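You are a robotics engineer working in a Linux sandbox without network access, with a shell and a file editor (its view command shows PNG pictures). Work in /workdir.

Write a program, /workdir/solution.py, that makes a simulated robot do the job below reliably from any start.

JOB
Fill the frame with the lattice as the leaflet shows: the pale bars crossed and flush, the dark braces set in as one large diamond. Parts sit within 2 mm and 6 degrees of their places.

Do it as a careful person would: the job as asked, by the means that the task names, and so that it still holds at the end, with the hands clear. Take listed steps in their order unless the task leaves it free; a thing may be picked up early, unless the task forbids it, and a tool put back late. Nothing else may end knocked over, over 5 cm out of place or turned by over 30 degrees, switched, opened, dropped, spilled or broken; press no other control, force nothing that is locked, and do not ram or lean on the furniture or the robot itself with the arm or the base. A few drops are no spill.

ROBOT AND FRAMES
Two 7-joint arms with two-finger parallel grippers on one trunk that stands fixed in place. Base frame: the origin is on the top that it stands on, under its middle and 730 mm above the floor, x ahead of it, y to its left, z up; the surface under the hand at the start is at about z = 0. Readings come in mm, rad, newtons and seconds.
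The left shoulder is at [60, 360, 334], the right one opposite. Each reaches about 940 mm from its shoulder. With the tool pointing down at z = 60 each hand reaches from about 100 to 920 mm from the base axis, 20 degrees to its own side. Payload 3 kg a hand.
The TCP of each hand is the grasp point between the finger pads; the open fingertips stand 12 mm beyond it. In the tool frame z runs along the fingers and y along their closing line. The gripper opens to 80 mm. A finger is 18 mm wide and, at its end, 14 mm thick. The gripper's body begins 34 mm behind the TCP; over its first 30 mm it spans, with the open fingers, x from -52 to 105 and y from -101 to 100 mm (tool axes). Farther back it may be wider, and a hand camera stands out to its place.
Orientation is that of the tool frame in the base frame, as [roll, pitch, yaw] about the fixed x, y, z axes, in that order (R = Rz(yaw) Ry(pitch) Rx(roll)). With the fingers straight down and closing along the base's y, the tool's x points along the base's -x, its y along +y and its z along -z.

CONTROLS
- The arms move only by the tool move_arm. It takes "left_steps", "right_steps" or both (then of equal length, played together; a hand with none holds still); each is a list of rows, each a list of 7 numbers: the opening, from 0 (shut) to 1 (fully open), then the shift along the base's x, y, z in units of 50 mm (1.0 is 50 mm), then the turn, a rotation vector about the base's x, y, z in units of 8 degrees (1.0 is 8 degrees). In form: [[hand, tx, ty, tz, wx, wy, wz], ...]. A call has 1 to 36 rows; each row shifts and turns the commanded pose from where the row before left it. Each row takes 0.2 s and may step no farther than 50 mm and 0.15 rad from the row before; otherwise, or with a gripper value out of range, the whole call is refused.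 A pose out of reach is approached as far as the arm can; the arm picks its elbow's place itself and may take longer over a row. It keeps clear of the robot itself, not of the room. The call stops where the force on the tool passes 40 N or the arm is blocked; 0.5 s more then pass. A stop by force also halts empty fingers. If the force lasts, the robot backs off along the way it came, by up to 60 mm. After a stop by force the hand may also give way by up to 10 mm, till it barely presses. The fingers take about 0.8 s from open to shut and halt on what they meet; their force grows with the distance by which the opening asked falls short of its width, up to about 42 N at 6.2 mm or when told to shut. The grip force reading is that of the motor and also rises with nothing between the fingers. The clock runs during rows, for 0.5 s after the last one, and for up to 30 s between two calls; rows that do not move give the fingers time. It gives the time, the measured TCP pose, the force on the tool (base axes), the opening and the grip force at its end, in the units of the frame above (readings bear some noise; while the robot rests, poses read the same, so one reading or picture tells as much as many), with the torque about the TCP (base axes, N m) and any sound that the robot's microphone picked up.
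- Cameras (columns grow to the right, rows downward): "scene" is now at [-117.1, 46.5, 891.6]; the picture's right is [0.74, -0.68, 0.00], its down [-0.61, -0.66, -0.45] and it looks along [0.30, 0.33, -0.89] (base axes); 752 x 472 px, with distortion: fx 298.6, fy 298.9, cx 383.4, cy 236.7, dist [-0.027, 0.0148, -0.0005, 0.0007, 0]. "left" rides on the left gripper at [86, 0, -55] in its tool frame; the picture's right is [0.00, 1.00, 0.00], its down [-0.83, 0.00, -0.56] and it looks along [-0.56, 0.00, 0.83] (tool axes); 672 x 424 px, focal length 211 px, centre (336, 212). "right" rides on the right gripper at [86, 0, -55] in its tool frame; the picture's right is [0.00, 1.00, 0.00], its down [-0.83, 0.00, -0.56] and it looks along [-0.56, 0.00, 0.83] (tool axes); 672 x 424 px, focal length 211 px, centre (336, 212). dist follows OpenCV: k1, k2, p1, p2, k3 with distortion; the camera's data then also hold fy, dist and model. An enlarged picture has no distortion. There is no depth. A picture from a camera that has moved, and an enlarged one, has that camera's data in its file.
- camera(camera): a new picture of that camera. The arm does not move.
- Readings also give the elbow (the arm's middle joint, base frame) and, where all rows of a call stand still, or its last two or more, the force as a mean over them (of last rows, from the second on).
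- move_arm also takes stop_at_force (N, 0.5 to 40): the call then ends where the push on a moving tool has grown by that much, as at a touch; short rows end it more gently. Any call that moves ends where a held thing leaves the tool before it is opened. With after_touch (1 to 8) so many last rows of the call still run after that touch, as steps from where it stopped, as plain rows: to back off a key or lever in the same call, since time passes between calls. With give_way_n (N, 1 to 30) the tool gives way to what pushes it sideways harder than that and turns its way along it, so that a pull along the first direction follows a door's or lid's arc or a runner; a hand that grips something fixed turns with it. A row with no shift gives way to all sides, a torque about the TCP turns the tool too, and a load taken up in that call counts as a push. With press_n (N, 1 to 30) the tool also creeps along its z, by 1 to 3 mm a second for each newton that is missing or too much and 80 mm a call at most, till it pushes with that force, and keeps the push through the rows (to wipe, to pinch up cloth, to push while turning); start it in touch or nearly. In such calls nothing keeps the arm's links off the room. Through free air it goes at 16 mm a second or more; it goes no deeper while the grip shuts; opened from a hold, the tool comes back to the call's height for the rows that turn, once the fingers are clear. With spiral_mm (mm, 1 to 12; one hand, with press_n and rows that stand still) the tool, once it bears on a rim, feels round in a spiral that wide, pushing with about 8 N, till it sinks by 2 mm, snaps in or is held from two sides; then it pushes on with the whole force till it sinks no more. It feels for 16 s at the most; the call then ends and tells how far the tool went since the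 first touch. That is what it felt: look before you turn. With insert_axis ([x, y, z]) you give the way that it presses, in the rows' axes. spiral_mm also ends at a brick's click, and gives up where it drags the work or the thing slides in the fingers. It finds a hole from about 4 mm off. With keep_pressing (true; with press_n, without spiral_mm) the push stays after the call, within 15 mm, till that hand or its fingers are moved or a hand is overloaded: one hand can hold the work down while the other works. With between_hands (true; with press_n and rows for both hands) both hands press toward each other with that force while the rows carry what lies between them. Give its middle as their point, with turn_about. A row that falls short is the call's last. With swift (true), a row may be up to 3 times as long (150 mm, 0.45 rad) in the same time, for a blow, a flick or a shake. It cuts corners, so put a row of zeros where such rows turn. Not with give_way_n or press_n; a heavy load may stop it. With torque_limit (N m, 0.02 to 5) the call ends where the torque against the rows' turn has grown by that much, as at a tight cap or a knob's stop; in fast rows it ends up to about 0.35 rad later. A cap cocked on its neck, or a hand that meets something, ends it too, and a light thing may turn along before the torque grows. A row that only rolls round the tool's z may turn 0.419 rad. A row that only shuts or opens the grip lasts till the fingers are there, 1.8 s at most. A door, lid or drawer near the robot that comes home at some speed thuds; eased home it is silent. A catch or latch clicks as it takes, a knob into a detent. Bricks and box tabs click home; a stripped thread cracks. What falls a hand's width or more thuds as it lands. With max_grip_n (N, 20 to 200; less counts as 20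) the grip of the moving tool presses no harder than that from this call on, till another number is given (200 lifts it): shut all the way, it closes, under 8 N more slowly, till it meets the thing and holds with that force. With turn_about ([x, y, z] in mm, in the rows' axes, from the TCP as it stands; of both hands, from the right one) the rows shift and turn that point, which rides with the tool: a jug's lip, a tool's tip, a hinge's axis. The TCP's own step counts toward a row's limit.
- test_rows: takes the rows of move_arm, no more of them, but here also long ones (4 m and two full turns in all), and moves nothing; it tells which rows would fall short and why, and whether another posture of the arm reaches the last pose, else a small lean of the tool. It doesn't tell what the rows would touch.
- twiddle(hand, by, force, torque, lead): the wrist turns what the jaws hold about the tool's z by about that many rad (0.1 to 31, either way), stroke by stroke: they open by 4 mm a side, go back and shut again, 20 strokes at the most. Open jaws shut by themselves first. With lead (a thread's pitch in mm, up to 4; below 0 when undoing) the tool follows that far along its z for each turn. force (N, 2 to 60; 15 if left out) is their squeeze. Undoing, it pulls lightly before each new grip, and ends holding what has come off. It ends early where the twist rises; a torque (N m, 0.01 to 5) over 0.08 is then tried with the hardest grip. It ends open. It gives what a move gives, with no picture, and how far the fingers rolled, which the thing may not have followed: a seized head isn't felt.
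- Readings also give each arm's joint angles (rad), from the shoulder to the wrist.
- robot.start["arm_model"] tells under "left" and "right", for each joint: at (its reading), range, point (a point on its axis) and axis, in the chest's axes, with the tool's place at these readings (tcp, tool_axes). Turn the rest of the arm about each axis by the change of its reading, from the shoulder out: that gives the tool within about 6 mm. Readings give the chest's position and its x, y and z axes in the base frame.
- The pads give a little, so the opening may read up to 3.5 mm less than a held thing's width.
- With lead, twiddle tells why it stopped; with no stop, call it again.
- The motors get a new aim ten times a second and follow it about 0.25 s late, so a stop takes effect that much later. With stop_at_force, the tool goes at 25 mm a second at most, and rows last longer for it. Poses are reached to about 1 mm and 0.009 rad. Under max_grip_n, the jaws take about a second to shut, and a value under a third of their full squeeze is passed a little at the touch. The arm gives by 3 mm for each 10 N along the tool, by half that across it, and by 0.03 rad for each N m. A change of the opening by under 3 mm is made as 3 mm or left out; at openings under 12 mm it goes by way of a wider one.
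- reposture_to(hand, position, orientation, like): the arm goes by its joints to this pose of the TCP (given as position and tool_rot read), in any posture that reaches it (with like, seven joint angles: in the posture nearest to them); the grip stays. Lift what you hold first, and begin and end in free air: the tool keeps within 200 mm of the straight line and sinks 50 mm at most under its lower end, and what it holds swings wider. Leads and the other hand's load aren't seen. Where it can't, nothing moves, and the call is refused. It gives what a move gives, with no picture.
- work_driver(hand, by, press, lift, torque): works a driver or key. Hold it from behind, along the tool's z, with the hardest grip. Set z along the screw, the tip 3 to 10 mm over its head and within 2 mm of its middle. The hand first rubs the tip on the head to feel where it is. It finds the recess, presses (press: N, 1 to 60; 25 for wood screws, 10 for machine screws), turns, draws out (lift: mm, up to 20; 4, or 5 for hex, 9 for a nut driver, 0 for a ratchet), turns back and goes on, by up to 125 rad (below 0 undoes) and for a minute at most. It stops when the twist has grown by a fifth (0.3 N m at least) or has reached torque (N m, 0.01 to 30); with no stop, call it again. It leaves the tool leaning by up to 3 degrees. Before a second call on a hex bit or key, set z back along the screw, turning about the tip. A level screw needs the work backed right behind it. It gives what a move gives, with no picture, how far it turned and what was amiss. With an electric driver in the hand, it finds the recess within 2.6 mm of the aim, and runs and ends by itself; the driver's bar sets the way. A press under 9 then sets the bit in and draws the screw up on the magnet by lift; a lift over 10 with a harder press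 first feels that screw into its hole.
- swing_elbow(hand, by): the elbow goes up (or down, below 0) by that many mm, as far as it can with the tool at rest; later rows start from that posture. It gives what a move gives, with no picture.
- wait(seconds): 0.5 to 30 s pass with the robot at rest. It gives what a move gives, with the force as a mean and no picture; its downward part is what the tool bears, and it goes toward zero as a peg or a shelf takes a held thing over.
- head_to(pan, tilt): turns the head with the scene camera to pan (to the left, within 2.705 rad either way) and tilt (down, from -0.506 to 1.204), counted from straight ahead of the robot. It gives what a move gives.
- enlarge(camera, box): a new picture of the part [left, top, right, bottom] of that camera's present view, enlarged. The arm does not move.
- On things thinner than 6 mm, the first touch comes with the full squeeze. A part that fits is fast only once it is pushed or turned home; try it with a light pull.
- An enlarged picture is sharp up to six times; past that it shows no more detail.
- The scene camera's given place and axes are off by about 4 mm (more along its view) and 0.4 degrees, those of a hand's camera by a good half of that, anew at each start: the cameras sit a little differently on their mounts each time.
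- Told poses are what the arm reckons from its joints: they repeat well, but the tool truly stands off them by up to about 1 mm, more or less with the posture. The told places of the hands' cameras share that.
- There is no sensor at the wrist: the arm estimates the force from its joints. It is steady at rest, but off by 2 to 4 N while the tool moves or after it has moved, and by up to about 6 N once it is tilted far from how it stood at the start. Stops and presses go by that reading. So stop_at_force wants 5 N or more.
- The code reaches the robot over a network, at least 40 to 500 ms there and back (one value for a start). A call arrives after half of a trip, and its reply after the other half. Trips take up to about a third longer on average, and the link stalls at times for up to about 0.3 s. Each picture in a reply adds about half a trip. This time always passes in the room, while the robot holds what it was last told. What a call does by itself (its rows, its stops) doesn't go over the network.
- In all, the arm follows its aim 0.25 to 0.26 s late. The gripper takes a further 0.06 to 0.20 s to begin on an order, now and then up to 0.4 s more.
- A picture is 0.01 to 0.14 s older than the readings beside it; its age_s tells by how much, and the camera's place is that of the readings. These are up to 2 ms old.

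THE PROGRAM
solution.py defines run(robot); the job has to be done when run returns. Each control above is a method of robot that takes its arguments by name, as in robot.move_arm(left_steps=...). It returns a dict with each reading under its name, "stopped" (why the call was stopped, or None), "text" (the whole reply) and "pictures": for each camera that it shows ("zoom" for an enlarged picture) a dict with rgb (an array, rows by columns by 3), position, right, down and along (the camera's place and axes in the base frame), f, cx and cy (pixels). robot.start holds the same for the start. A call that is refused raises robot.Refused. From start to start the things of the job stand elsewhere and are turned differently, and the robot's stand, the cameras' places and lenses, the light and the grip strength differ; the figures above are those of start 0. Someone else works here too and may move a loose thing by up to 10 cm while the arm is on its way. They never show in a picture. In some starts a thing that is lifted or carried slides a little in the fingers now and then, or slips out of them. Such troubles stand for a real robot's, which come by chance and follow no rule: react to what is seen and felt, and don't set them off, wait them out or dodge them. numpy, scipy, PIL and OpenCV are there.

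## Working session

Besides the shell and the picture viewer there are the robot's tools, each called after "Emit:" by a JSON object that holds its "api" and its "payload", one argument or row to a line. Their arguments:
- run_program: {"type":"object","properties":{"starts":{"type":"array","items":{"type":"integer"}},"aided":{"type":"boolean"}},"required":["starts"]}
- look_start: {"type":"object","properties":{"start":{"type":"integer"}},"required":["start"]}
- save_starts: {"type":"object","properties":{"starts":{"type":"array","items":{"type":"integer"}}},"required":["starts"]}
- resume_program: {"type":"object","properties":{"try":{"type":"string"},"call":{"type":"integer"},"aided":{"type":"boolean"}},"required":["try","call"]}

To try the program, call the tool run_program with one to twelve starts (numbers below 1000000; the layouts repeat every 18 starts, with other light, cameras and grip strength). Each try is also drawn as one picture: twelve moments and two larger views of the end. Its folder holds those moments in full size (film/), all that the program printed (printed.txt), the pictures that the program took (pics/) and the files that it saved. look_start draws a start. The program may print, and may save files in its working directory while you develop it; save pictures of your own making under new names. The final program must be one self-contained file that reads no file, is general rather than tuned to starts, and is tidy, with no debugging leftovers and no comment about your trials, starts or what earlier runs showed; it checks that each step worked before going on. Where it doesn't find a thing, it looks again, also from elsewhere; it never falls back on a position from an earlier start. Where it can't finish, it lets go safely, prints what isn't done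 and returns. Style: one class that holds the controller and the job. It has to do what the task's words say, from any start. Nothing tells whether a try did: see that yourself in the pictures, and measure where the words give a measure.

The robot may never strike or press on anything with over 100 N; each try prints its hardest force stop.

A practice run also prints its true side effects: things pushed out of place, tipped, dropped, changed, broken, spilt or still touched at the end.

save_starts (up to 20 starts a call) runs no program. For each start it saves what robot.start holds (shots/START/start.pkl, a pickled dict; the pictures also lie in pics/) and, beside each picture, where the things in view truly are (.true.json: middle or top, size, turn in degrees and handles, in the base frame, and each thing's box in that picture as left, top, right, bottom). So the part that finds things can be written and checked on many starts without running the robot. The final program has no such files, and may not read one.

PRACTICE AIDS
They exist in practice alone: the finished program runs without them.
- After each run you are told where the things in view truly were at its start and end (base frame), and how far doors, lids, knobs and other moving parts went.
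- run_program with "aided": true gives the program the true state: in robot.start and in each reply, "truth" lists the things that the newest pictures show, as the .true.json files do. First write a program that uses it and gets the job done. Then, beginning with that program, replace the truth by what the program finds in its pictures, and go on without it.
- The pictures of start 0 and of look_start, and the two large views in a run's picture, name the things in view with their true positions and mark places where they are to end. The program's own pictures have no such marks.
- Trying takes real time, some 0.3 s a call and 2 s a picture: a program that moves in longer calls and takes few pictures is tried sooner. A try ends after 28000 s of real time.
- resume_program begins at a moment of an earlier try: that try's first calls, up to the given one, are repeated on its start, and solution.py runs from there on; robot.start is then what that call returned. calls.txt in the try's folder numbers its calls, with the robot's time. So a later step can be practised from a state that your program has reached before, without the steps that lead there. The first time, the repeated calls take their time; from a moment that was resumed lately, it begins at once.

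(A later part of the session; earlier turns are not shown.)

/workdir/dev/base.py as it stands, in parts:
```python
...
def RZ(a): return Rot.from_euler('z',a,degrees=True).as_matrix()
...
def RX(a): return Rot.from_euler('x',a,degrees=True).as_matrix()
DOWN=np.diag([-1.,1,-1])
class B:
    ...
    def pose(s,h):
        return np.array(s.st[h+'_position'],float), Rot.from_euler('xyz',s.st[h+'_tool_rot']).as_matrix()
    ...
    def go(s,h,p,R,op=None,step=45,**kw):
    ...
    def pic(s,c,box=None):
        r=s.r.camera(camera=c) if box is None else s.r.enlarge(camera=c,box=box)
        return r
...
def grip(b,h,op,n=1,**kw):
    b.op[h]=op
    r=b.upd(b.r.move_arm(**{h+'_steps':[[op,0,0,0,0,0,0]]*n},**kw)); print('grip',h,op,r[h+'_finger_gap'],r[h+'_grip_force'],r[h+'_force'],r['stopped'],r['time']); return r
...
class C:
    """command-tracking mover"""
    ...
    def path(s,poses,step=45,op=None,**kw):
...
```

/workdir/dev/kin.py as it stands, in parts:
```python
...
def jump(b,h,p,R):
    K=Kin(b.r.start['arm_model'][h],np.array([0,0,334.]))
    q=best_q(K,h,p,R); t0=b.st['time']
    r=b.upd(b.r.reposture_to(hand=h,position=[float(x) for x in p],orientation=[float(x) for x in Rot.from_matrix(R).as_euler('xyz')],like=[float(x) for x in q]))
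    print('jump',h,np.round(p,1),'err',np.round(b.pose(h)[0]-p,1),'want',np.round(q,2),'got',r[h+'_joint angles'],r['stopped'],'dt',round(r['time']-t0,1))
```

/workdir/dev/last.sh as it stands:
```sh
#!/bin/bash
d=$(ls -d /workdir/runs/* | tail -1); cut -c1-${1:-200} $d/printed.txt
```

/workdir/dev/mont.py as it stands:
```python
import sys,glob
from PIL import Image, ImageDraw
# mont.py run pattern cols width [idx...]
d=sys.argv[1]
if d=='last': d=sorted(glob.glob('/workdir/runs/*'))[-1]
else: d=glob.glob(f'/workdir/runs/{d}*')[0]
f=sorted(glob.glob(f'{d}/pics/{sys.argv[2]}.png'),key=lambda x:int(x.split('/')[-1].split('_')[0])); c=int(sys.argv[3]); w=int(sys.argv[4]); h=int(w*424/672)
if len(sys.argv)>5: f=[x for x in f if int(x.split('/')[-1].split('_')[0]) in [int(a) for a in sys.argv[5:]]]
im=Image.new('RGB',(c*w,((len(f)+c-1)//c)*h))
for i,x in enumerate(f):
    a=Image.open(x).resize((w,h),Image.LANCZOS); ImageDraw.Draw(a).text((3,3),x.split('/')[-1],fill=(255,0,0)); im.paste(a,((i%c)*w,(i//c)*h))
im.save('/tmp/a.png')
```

Emit:
{"api": "run_program", "payload": {
  "starts": [16],
  "aided": true
}}

```text
start 16: the program ran to its end; ended at 49 s after 37 calls; force stops 0; side effects: none; picture: runs/012_start16/film.png
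truly, at the start (base frame, mm): notched bar middle [334.0, 470.0, 19.0], turned -90.0 degrees; notched bar middle [376.0, 470.0, 19.0], turned -90.0 degrees; notched bar middle [418.0, 470.0, 19.0], turned -90.0 degrees; notched bar middle [460.0, 470.0, 19.0], turned -90.0 degrees; pointed brace middle [189.0, 174.0, 3.0], turned -84.0 degrees; pointed brace middle [323.0, 42.0, 19.0], turned -47.0 degrees; pointed brace middle [482.0, 142.0, 19.0], turned -87.0 degrees; pointed brace middle [403.0, 67.0, 19.0], turned 14.0 degrees; pointed brace middle [403.0, -182.0, 19.0], turned 18.0 degrees; pointed brace middle [308.0, -208.0, 3.0], turned 17.0 degrees; pointed brace middle [226.0, -68.0, 19.0], turned 85.0 degrees; pointed brace middle [469.0, -167.0, 19.0], turned -95.0 degrees; lattice panel leaflet middle [637.0, 178.0, 133.0], turned -87.0 degrees; lattice panel parts board middle [355.0, 200.0, 8.0], turned -90.0 degrees; lattice frame middle [343.0, 200.0, 20.0], turned -90.0 degrees
truly, at the end (base frame, mm): notched bar middle [250.0, 470.0, 19.0], turned -90.0 degrees; notched bar middle [334.0, 470.0, 19.0], turned -90.0 degrees; notched bar middle [376.0, 470.0, 19.0], turned -90.0 degrees; notched bar middle [418.0, 470.0, 19.0], turned -90.0 degrees; notched bar middle [460.0, 470.0, 19.0], turned -90.0 degrees; pointed brace middle [189.0, 174.0, 3.0], turned -84.0 degrees; pointed brace middle [323.0, 42.0, 19.0], turned -47.0 degrees; pointed brace middle [482.0, 142.0, 19.0], turned -87.0 degrees; pointed brace middle [403.0, 67.0, 19.0], turned 14.0 degrees; pointed brace middle [403.0, -182.0, 19.0], turned 18.0 degrees; pointed brace middle [401.0, -55.0, 19.0], turned -30.0 degrees; pointed brace middle [226.0, -68.0, 19.0], turned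 85.0 degrees; pointed brace middle [469.0, -167.0, 19.0], turned -95.0 degrees; lattice frame middle [343.0, 200.0, 20.0], turned -90.0 degrees; lattice panel parts board middle [355.0, 200.0, 8.0], turned -90.0 degrees; lattice panel leaflet middle [637.0, 178.0, 133.0], turned -87.0 degrees
go right [ 450 -550  350] err [ 0.5  1.1 -0.1] 0.1  F [0.3, 0.0, -2.8] gap 80.1 0.0 t 4.2
grip left 0 0.0 16.6 [-0.2, -0.3, -0.7] None 6.0
jump left [ 305. -213.   77.] err [-0.6 -0.1 -0.3] want [ 1.19  0.6  -0.02  1.93  0.02  0.62  1.15] got [1.185, 0.597, -0.019, 1.929, 0.019, 0.618, 1.155] None dt 3.7
[305.4, -213.3, 17.3] [-1.5, 1.5, 4.8]
[334.9, -242.2, 17.2] [-2.6, 2.1, 6.0]
{'name': 'pointed brace', 'centre': [329.0, -228.0, 3.0], 'size': [57.0, 5.0, 16.0], 'yaw': 17.0, 'tilt': 90, 'foot_top_z': [0.0, 5.0]}
[[-0.86670645 -0.2923717   0.40415185]
 [-0.26497875  0.95630476  0.12356162]
 [-0.42261826  0.         -0.90630779]]
grip left 0.36 29.1 0.0 [-1.3, -0.1, -1.1] None 17.1
[ 0.0318641   0.03773648 -0.2792578 ] [-2.1, 0.5, -0.3]
grip left 0 15.0 21.5 [-2.0, 0.4, -0.2] None 20.9
   truth pointed brace [329.0, -228.0, 3.0] 16.0 90 [0.0, 5.0]
   truth pointed brace [329.0, -228.0, 63.0] 16.0 90 [60.0, 65.0]
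[408.6, -22.9, 109.5] [409.07431942 -23.09453576 109.17772121] [-0.073, 0.689, 0.51, 2.438, -1.119, -0.557, 1.08]
   truth pointed brace [420.0, -40.0, 101.0] -30.0 45 [93.0, 108.0]
grip right 0.3 24.3 0.0 [0.8, 0.7, -1.7] None 28.2
jump right [ 438.6 -138.7  176.2] err [-0.4  0.1 -0.1] want [ 0.22 -0.01  0.08  2.62  1.35  0.87 -0.47] got [0.3, -0.009, 0.002, 2.623, 1.356, 0.867, -0.476] None dt 3.0
every row is in reach
   truth pointed brace [420.0, -40.0, 101.0] -30.0 45 [93.0, 108.0]
[0.27394445 0.19897949 0.14314575] [1.5, -1.9, -1.1] None
grip right 0 4.5 20.8 [1.5, -1.9, -1.0] None 35.8
[0.4, 1.0, 1.8]
grip left 0.4 32.1 0.1 [0.4, 0.9, 1.8] None 37.3
   truth pointed brace [420.0, -40.0, 101.0] -30.0 45 [93.0, 108.0]
   truth pointed brace [400.0, -55.0, 25.0] -30.0 0 [17.0, 33.0]
[ 0.94551733 -0.3        -1.4       ] stopped in row 4 (right hand): the force on the tool changed by as much as was asked; the commanded pose now lies on the row's line, as far along as the tool got
   truth pointed brace [401.0, -55.0, 19.0] -30.0 0 [11.0, 27.0]
grip right 0.25 20.4 0.0 [0.2, -1.5, 0.4] None 47.0
   truth pointed brace [401.0, -55.0, 19.0] -30.0 0 [11.0, 27.0]
```

```bash
cd /workdir; python3 dev/mont.py last '0[2-9][0-9]_[zr]*' 4 336
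```

```text
(no output)
```

View /tmp/a.png

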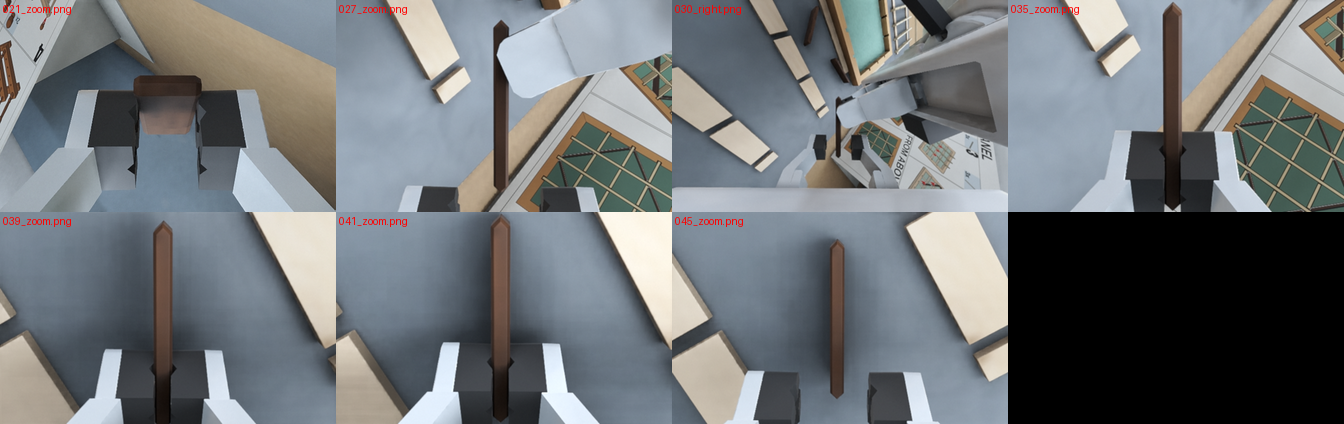

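```bash
cd /workdir
cat > dev/e8.py <<'EOF'
def run(robot):
    b=B(robot); h='right'
    b.go('left',[350,650,350],DOWN)
    def err(c):
        p,R=b.pose(h); return np.round(p-c.p,1).tolist(),np.round(np.degrees(Rot.from_matrix(R@c.R.T).as_rotvec()),2).tolist(),b.st[h+'_force']
    def tr(r,P): 
        t=sorted(r['truth'],key=lambda t:np.linalg.norm(np.array(t['centre'])-P)+(99 if 'frame' in t['name'] else 0))[0]; f=[u['centre'] for u in r['truth'] if 'frame' in u['name']]
        return t['centre'],t['yaw'],t['tilt'],t['foot_top_z'],f
    def job(src,ya,dst,yb,off,zg,tests,op=0.2):
        R=RZ(ya)@DOWN; P=np.array([*src,11+zg+12])+R[:,0]*off
        grip(b,h,0.25)
        jump(b,h,P+[0,0,70],R); c=C(b,h); c.p=P+[0,0,70]; c.R=R
        c.path([(P+[0,0,22],R)]); b.pic(h,[186,0,486,290]); c.path([(P,R)],step=8); grip(b,h,0,max_grip_n=25)
        c.path([(P+[0,0,35],R)],step=15)
        R2=RZ(yb)@DOWN; Q=np.array([*dst,14+zg+12])+R2[:,0]*off
        c.path([(Q+[0,0,32],R2)],step=30); print('over',err(c))
        for i,(dl,dt,da) in enumerate(tests):
            R3=RZ(da)@R2; Q3=Q+R2[:,0]*dl+R2[:,1]*dt
            c.path([(Q3+[0,0,24]+[1.5,1.5,0],RZ(1.5)@RX(1)@R3),(Q3+[0,0,19],R3)]); e=err(c)
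            if i==0: b.pic(h,[186,0,486,290])
            r=c.path([(Q3+[0,0,-.5],R3)],step=2.5,stop_at_force=12)
            print((dl,dt,da),e[:2],'->',np.round(r[h+'_position']-Q,1),r[h+'_force'],(r['stopped'] or '')[:18],tr(b.pic(h),Q-[0,0,10]))
            if r['stopped']: c.path([(c.p+[0,0,5],c.R)]); c.R=R3
            c.path([(Q3+[0,0,22],R3)],step=8) if i<len(tests)-1 else None
        grip(b,h,op); c.path([(c.p+[0,0,40],c.R)],step=10); print('done',tr(b.pic(h,[186,0,486,290]),Q-[0,0,10]))
    job((292,270),90,(343,0),90,23,4,[(0,0,0),(1,0,0),(-1.5,0,0),(0,1,0),(0,-1.5,0),(0,2.2,0),(0,0,0.8),(0,0,0)])
    job((376,270),90,(343,0),0,23,4,[(0,0,0),(1,0,0),(-1.5,0,0),(0,1,0),(0,-1.5,0),(0,0,0)])
EOF
cat dev/base.py dev/kin.py dev/e8.py > solution.py
```

```text
(no output)
```

Emit:
{"api": "run_program", "payload": {
  "starts": [3],
  "aided": true
}}

```text
start 3: the program ran to its end; ended at 101 s after 88 calls; force stops 0; side effects: none; picture: runs/013_start3/film.png
truly, at the start (base frame, mm): notched bar middle [218.0, 301.0, 19.0], turned 92.0 degrees; notched bar middle [292.0, 270.0, 19.0], turned -90.0 degrees; notched bar middle [211.0, 147.0, 19.0], turned -3.0 degrees; notched bar middle [376.0, 270.0, 19.0], turned -90.0 degrees; notched bar middle [418.0, 270.0, 19.0], turned -90.0 degrees; notched bar middle [460.0, 270.0, 19.0], turned -90.0 degrees; pointed brace middle [468.0, -234.0, 19.0], turned 110.0 degrees; pointed brace middle [402.0, -147.0, 19.0], turned 177.0 degrees; pointed brace middle [499.0, 40.0, 19.0], turned -109.0 degrees; pointed brace middle [503.0, -100.0, 19.0], turned -47.0 degrees; pointed brace middle [262.0, -359.0, 19.0], turned -127.0 degrees; pointed brace middle [325.0, -355.0, 19.0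], turned 105.0 degrees; pointed brace middle [230.0, -269.0, 19.0], turned 179.0 degrees; pointed brace middle [186.0, -321.0, 9.0], turned 50.0 degrees; lattice panel leaflet middle [640.0, 0.0, 133.0], turned -90.0 degrees; lattice frame middle [343.0, 0.0, 20.0], turned -90.0 degrees
truly, at the end (base frame, mm): notched bar middle [218.0, 301.0, 19.0], turned 92.0 degrees; notched bar middle [343.0, 0.0, 22.0], turned -90.0 degrees; notched bar middle [211.0, 147.0, 19.0], turned -3.0 degrees; notched bar middle [343.0, 0.0, 30.0], turned 180.0 degrees; notched bar middle [418.0, 270.0, 19.0], turned -90.0 degrees; notched bar middle [460.0, 270.0, 19.0], turned -90.0 degrees; pointed brace middle [468.0, -234.0, 19.0], turned 110.0 degrees; pointed brace middle [402.0, -147.0, 19.0], turned 177.0 degrees; pointed brace middle [499.0, 40.0, 19.0], turned -109.0 degrees; pointed brace middle [503.0, -100.0, 19.0], turned -47.0 degrees; pointed brace middle [262.0, -359.0, 19.0], turned -127.0 degrees; pointed brace middle [325.0, -355.0, 19.0], turned 105.0 degrees; pointed brace middle [230.0, -269.0, 19.0], turned 179.0 degrees; pointed brace middle [186.0, -321.0, 9.0], turned 50.0 degrees; lattice frame middle [343.0, 0.0, 20.0], turned -90.0 degrees; lattice panel parts board middle [355.0, 0.0, 8.0], turned -90.0 degrees
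[343.0, 2.0, 30.0], -90.0, 5, [13.0, 46.0], [[343.0, -1.0, 20.0]])
(0, 1, 0) ([0.1, -0.5, -0.5], [-0.11, -0.09, -0.01]) -> [-0.8  0.1  1.2] [2.2, 0.6, 3.9]  ([342.0, 0.0, 23.0], -90.0, 1, [14.0, 32.0], [[343.0, 0.0, 20.0]])
(0, -1.5, 0) ([-0.5, -0.8, 0.4], [-0.23, -0.09, -0.01]) -> [ 1.2 -0.9 15.6] [0.2, 1.1, 1.3] stopped in row 5 ( ([344.0, -1.0, 38.0], -90.0, 0, [30.0, 46.0], [[342.0, 0.0, 20.0]])
(0, 2.2, 0) ([-0.2, 0.9, 0.5], [-0.11, -0.21, -0.13]) -> [-2.4  0.4 15.4] [0.9, 0.5, 0.5] stopped in row 5 ( ([355.0, 0.0, 8.0], -90.0, 0, [0.0, 16.0], [[342.0, 0.0, 20.0]])
(0, 0, 0.8) ([0.6, -0.5, 0.4], [0.12, -0.2, -0.01]) -> [0.5 0.1 9.8] [1.2, 1.5, 0.6] stopped in row 7 ( ([343.0, 0.0, 30.0], -89.0, 5, [14.0, 46.0], [[342.0, 0.0, 20.0]])
(0, 0, 0) ([-0.3, 0.0, 0.2], [0.17, 0.21, 0.1]) -> [-0.4 -0.1  0.7] [0.9, -1.0, 3.4]  ([343.0, 0.0, 22.0], -90.0, 1, [14.0, 31.0], [[343.0, 0.0, 20.0]])
grip right 0.2 16.5 0.1 [1.8, 0.5, 0.7] None 55.0
done ([343.0, 0.0, 22.0], -90.0, 0, [14.0, 30.0], [[343.0, 0.0, 20.0]])
grip right 0.25 20.4 0.0 [0.3, 0.6, -1.7] None 58.1
jump right [376. 247.  97.] err [-0.5  0.5 -0.2] want [ 1.09  0.71  0.    1.66 -0.    0.78 -0.48] got [1.056, 0.712, 0.042, 1.649, -0.037, 0.785, -0.459] None dt 2.4
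grip right 0 4.5 26.1 [0.2, 0.1, 1.8] None 64.1
over ([-0.1, -0.7, 0.6], [0.09, -0.06, 0.21], [-0.3, 1.0, -1.1])
(0, 0, 0) ([-0.9, -0.0, 0.4], [0.03, -0.06, 0.21]) -> [-0.5 -0.2  0.3] [-0.6, 1.0, 1.8]  ([342.0, 0.0, 22.0], -90.0, 0, [14.0, 30.0], [[342.0, 0.0, 20.0]])
(1, 0, 0) ([-0.3, -0.4, 0.7], [0.26, -0.11, 0.09]) -> [-0.6  0.5  9.9] [0.8, 0.8, 1.2] stopped in row 7 ( ([342.0, 0.0, 21.0], -90.0, 1, [13.0, 30.0], [[343.0, 0.0, 20.0]])
(-1.5, 0, 0) ([-0.7, -0.2, -0.1], [-0.09, -0.11, 0.03]) -> [ 0.6 -0.3  9.8] [0.7, 0.4, -0.3] stopped in row 7 ( ([343.0, 0.0, 22.0], -90.0, 0, [14.0, 30.0], [[343.0, 0.0, 20.0]])
(0, 1, 0) ([0.6, 0.0, -0.6], [0.09, 0.0, 0.21]) -> [0.4 0.6 9.6] [0.3, 0.5, 0.0] stopped in row 7 ( ([343.0, 1.0, 22.0], -90.0, 0, [14.0, 30.0], [[343.0, 0.0, 20.0]])
(0, -1.5, 0) ([-0.5, 0.2, 0.7], [0.21, 0.0, 0.21]) -> [ 0.2 -1.2  9.7] [0.9, 1.2, 0.2] stopped in row 7 ( ([343.0, -1.0, 22.0], -90.0, 0, [14.0, 30.0], [[343.0, -1.0, 20.0]])
(0, 0, 0) ([-0.3, -0.4, 0.0], [-0.02, 0.11, 0.21]) -> [ 0.3 -0.4  9.5] [0.3, 0.8, 0.6] stopped in row 7 ( ([343.0, 0.0, 22.0], -90.0, 0, [14.0, 30.0], [[343.0, 0.0, 20.0]])
grip right 0.2 16.5 0.0 [0.4, 1.0, -1.8] None 99.3
done ([343.0, 0.0, 22.0], -90.0, 0, [14.0, 30.0], [[343.0, 0.0, 20.0]])
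```

```bash
cd /workdir; dev/last.sh 220 | head -14; python3 dev/mont.py last '*zoom' 3 560
```

```text
go left [350 650 350] err [ 0.7 -1.4  0.2] 0.1  F [0.5, 0.1, -1.1] gap 80.1 0.0 t 3.8
grip right 0.25 20.1 0.1 [0.1, 0.6, 0.0] None 5.2
jump right [292. 247.  97.] err [-0.3 -0.1 -0.2] want [ 1.21  0.62 -0.01  1.82  0.01  0.7  -0.37] got [1.185, 0.618, 0.024, 1.822, -0.023, 0.702, -0.347] None dt 2.8
grip right 0 4.5 25.9 [0.8, 0.0, -0.3] None 11.8
over ([-0.3, -0.3, 0.0], [0.11, -0.09, -0.13], [1.8, 1.0, -0.3])
(0, 0, 0) ([0.4, 0.1, 0.3], [0.0, 0.03, -0.13]) -> [ 0.1 -0.2  0.3] [0.2, -0.3, 2.1]  ([343.0, 0.0, 22.0], -90.0, 0, [14.0, 30.0], [[343.0, 0.0, 20.0]])
(1, 0, 0) ([0.1, -0.3, 0.6], [0.0, 0.03, -0.13]) -> [-0.3 -1.2  0.2] [1.1, 1.0, 0.4]  ([343.0, -1.0, 22.0], -90.0, 0, [14.0, 30.0], [[343.0, -1.0, 20.0]])
(-1.5, 0, 0) ([0.0, 0.0, 0.5], [-0.0, -0.09, -0.01]) -> [0.2 2.1 6.2] [0.4, -0.1, 2.5] stopped in row 8 ( ([343.0, 2.0, 30.0], -90.0, 5, [13.0, 46.0], [[343.0, -1.0, 20.0]])
(0, 1, 0) ([0.1, -0.5, -0.5], [-0.11, -0.09, -0.01]) -> [-0.8  0.1  1.2] [2.2, 0.6, 3.9]  ([342.0, 0.0, 23.0], -90.0, 1, [14.0, 32.0], [[343.0, 0.0, 20.0]])
(0, -1.5, 0) ([-0.5, -0.8, 0.4], [-0.23, -0.09, -0.01]) -> [ 1.2 -0.9 15.6] [0.2, 1.1, 1.3] stopped in row 5 ( ([344.0, -1.0, 38.0], -90.0, 0, [30.0, 46.0], [[342.0, 0.0, 20.0]])
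(0, 2.2, 0) ([-0.2, 0.9, 0.5], [-0.11, -0.21, -0.13]) -> [-2.4  0.4 15.4] [0.9, 0.5, 0.5] stopped in row 5 ( ([355.0, 0.0, 8.0], -90.0, 0, [0.0, 16.0], [[342.0, 0.0, 20.0]])
(0, 0, 0.8) ([0.6, -0.5, 0.4], [0.12, -0.2, -0.01]) -> [0.5 0.1 9.8] [1.2, 1.5, 0.6] stopped in row 7 ( ([343.0, 0.0, 30.0], -89.0, 5, [14.0, 46.0], [[342.0, 0.0, 20.0]])
(0, 0, 0) ([-0.3, 0.0, 0.2], [0.17, 0.21, 0.1]) -> [-0.4 -0.1  0.7] [0.9, -1.0, 3.4]  ([343.0, 0.0, 22.0], -90.0, 1, [14.0, 31.0], [[343.0, 0.0, 20.0]])
grip right 0.2 16.5 0.1 [1.8, 0.5, 0.7] None 55.0
```

View /tmp/a.png

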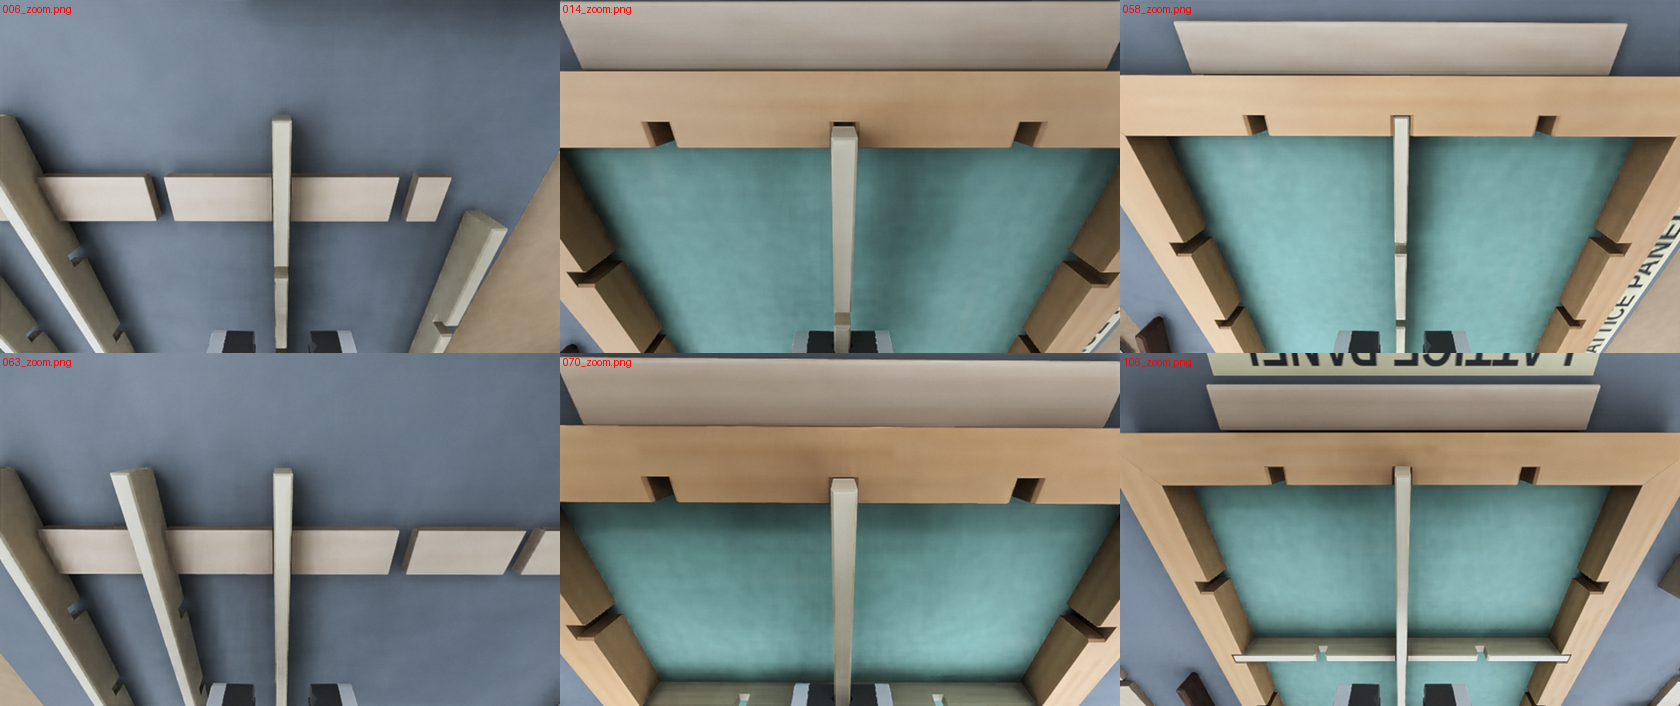

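```bash
cd /workdir; ls; ls dev runs shots; cat dev/base.py dev/kin.py
```

```text
dev
pics
runs
shots
solution.py
start0
dev:
base.py
e1.py
e2.py
e3.py
e4.py
e5.py
e6.py
e7.py
e8.py
ho.py
kin.py
last.sh
mont.py

runs:
002_start1
003_start1
004_start3
005_start3
006_start0
007_start16
008_start16
009_start16
010_start16
011_start16
012_start16
013_start3

shots:
0
1
10
11
12
13
14
15
16
17
2
3
4
5
6
7
8
9
import numpy as np, time, pickle, math
from scipy.spatial.transform import Rotation as Rot
def RZ(a): return Rot.from_euler('z',a,degrees=True).as_matrix()
def RY(a): return Rot.from_euler('y',a,degrees=True).as_matrix()
def RX(a): return Rot.from_euler('x',a,degrees=True).as_matrix()
DOWN=np.diag([-1.,1,-1])
class B:
    def __init__(s,robot):
        s.r=robot; s.st=dict(robot.start); s.op={'left':1.,'right':1.}
        s.log=[]
    def upd(s,r):
        s.st.update({k:v for k,v in r.items()}); return r
    def pose(s,h):
        return np.array(s.st[h+'_position'],float), Rot.from_euler('xyz',s.st[h+'_tool_rot']).as_matrix()
    def rows(s,h,p,R,op=None,step=45,p0=None,R0=None):
        if p0 is None: p0,R0=s.pose(h)
        d=np.array(p,float)-p0; w=Rot.from_matrix(R@R0.T).as_rotvec()
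        n=max(1,int(math.ceil(max(np.linalg.norm(d)/step,np.linalg.norm(w)/0.14))))
        op=s.op[h] if op is None else op
        return [[op]+list(d/n/50)+list(np.degrees(w)/n/8)]*n
    def go(s,h,p,R,op=None,step=45,**kw):
        rows=s.rows(h,p,R,op,step)
        if op is not None: s.op[h]=op
        while rows:
            r=s.upd(s.r.move_arm(**{h+'_steps':[[float(x) for x in q] for q in rows[:36]]},**kw)); rows=rows[36:]
            if r['stopped']: break
        P,Rr=s.pose(h)
        print('go',h,np.round(p,1),'err',np.round(P-p,1),round(np.degrees(Rot.from_matrix(Rr@R.T).magnitude()),1),(r['stopped'] or '')[:20],'F',r[h+'_force'],'gap',r[h+'_finger_gap'],r[h+'_grip_force'],'t',r['time'])
        return r
    def pic(s,c,box=None):
        r=s.r.camera(camera=c) if box is None else s.r.enlarge(camera=c,box=box)
        return r
UP=np.array([0,0,1.])
def dirv(a): return np.array([math.cos(math.radians(a)),math.sin(math.radians(a)),0])
def tool(y,th=0):
    y=np.array(y,float); x0=np.cross(y,-UP); t=math.radians(th)
    z=-math.cos(t)*UP-math.sin(t)*x0
    return np.c_[np.cross(y,z),y,z]
def proj(pic,P):
    d=np.array(P)-pic['position']; z=d@pic['along']
    return pic['cx']+pic['f']*(d@pic['right'])/z, pic['cy']+pic['f']*(d@pic['down'])/z
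def handcam(b,h):
    p,R=b.pose(h)
    return dict(position=p+R@[86,0,-55],right=R@[0,1,0],down=R@[-.8275,0,-.5616],along=R@[-.5616,0,.8275],f=210.7,cx=336,cy=212)
def zoom(b,h,P,w=60,name=None,near=60):
    u,v=proj(handcam(b,h),P); r=b.pic(h,[int(u-w),int(v-w*.63),int(u+w),int(v+w*.63)])
    for t in r.get('truth',[]):
        if np.linalg.norm(np.array(t['centre'])-P)<near: print('   truth',t['name'],t['centre'],t['yaw'],t['tilt'],t['foot_top_z'])
    return r
def grip(b,h,op,n=1,**kw):
    b.op[h]=op
    r=b.upd(b.r.move_arm(**{h+'_steps':[[op,0,0,0,0,0,0]]*n},**kw)); print('grip',h,op,r[h+'_finger_gap'],r[h+'_grip_force'],r[h+'_force'],r['stopped'],r['time']); return r
def lookat(c,t,up=(-1,0,0)):
    a=np.array(t,float)-c; a/=np.linalg.norm(a); d=-np.array(up,float); d-=a*(d@a); d/=np.linalg.norm(d); r=np.cross(d,a)
    Rc=np.c_[r,d,a]; Rt=np.array([[0,1,0],[-.8275,0,-.5616],[-.5616,0,.8275]]).T
    R=Rot.from_matrix(Rc@Rt.T).as_matrix(); return np.array(c)-R@[86,0,-55],R
class C:
    """command-tracking mover"""
    def __init__(s,b,h): s.b=b; s.h=h; s.sync()
    def sync(s): s.p,s.R=s.b.pose(s.h)
    def path(s,poses,step=45,op=None,**kw):
        rows=[]; p,R=s.p,s.R
        if op is not None: s.b.op[s.h]=op
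        for P,RR in poses:
            rows+=s.b.rows(s.h,P,RR,None,step,p,R); p,R=np.array(P,float),RR
        while rows:
            r=s.b.upd(s.b.r.move_arm(**{s.h+'_steps':[[float(x) for x in q] for q in rows[:36]]},**kw)); rows=rows[36:]
            if r['stopped']: break
        s.p,s.R=p,R
        if r['stopped'] or np.linalg.norm(s.b.pose(s.h)[0]-p)>6: s.sync()
        return r
def truth(b,P,near=60,cam='left'):
    r=b.pic(cam); t=sorted(r['truth'],key=lambda t:np.linalg.norm(np.array(t['centre'])-P))[0]
    bd=[u['centre'] for u in r['truth'] if 'board' in u['name']]
    return t,bd
def frame_tool(y,z):
    y=np.array(y,float); z=np.array(z,float); return np.c_[np.cross(y,z),y,z]
def tst(b,h,poses):
    p,R=b.pose(h); rows=[]
    for P,RR in poses:
        rows.append([b.op[h]]+[float(x) for x in np.r_[(P-p)/50,np.degrees(Rot.from_matrix(RR@R.T).as_rotvec())/8]]); p,R=P,RR
    return b.r.test_rows(**{h+'_steps':rows})['text'][:160]
def skew(a): return np.array([[0,-a[2],a[1]],[a[2],0,-a[0]],[-a[1],a[0],0.]])
class Kin:
    def __init__(s,m,chest):
        s.at=np.array(m['at']); s.rng=np.array(m['range']); s.pt=np.array(m['point'])+chest; s.ax=np.array(m['axis']); s.ax/=np.linalg.norm(s.ax,axis=1)[:,None]
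        s.tcp=np.array(m['tcp'])+chest; s.R=np.array(m['tool_axes']).T
        s.K=[skew(a) for a in s.ax]; s.K2=[k@k for k in s.K]
    def fk(s,q):
        R=np.eye(3); t=np.zeros(3); P=np.zeros((7,3)); A=np.zeros((7,3))
        for i in range(7):
            P[i]=R@s.pt[i]+t; A[i]=R@s.ax[i]; d=q[i]-s.at[i]
            R=R@(np.eye(3)+math.sin(d)*s.K[i]+(1-math.cos(d))*s.K2[i]); t=P[i]-R@s.pt[i]
        return R@s.tcp+t,R@s.R,P,A
    def ik(s,p,R,q,m=0.05,it=60):
        q=np.array(q,float); lo=s.rng[:,0]+m; hi=s.rng[:,1]-m
        for _ in range(it):
            t,Rt,P,A=s.fk(q); e=np.r_[(p-t)/300,Rot.from_matrix(R@Rt.T).as_rotvec()]
            if np.linalg.norm(e)<1e-3: return q
            J=np.r_[np.cross(A,t-P).T/300,A.T]
            w=np.ones(7)
            for k in range(3):
                Jw=J*w; dq=w*(Jw.T@np.linalg.solve(Jw@Jw.T+1e-3*np.eye(6),e))
                bad=((q<=lo+1e-6)&(dq<0))|((q>=hi-1e-6)&(dq>0))
                if not bad.any(): break
                w[bad]=0
            q=np.clip(q+dq*min(1,0.4/max(1e-9,np.abs(dq).max())),lo,hi)
        return None
def best_q(K,h,p,R):
    sg=1 if h=='right' else -1; sh=K.pt[0]; az=math.atan2(p[1]-sh[1],p[0]-sh[0])*sg
    best=None
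    for q3 in (0,0.6,-0.6):
        for q7 in (-2.6,-0.8,1.0):
            q=K.ik(np.array(p,float),R,[az-q3,0.4,q3,2.0,0,0.7,q7],m=0.08)
            if q is None: continue
            mg=np.minimum(q-K.rng[:,0],K.rng[:,1]-q)
            c=np.sum(np.exp(-mg/0.25))+0.15*abs(q[2])+0.1*abs(q[4])
            if best is None or c<best[0]: best=(c,q)
    return None if best is None else best[1]
def jump(b,h,p,R):
    K=Kin(b.r.start['arm_model'][h],np.array([0,0,334.]))
    q=best_q(K,h,p,R); t0=b.st['time']
    r=b.upd(b.r.reposture_to(hand=h,position=[float(x) for x in p],orientation=[float(x) for x in Rot.from_matrix(R).as_euler('xyz')],like=[float(x) for x in q]))
    print('jump',h,np.round(p,1),'err',np.round(b.pose(h)[0]-p,1),'want',np.round(q,2),'got',r[h+'_joint angles'],r['stopped'],'dt',round(r['time']-t0,1))
```

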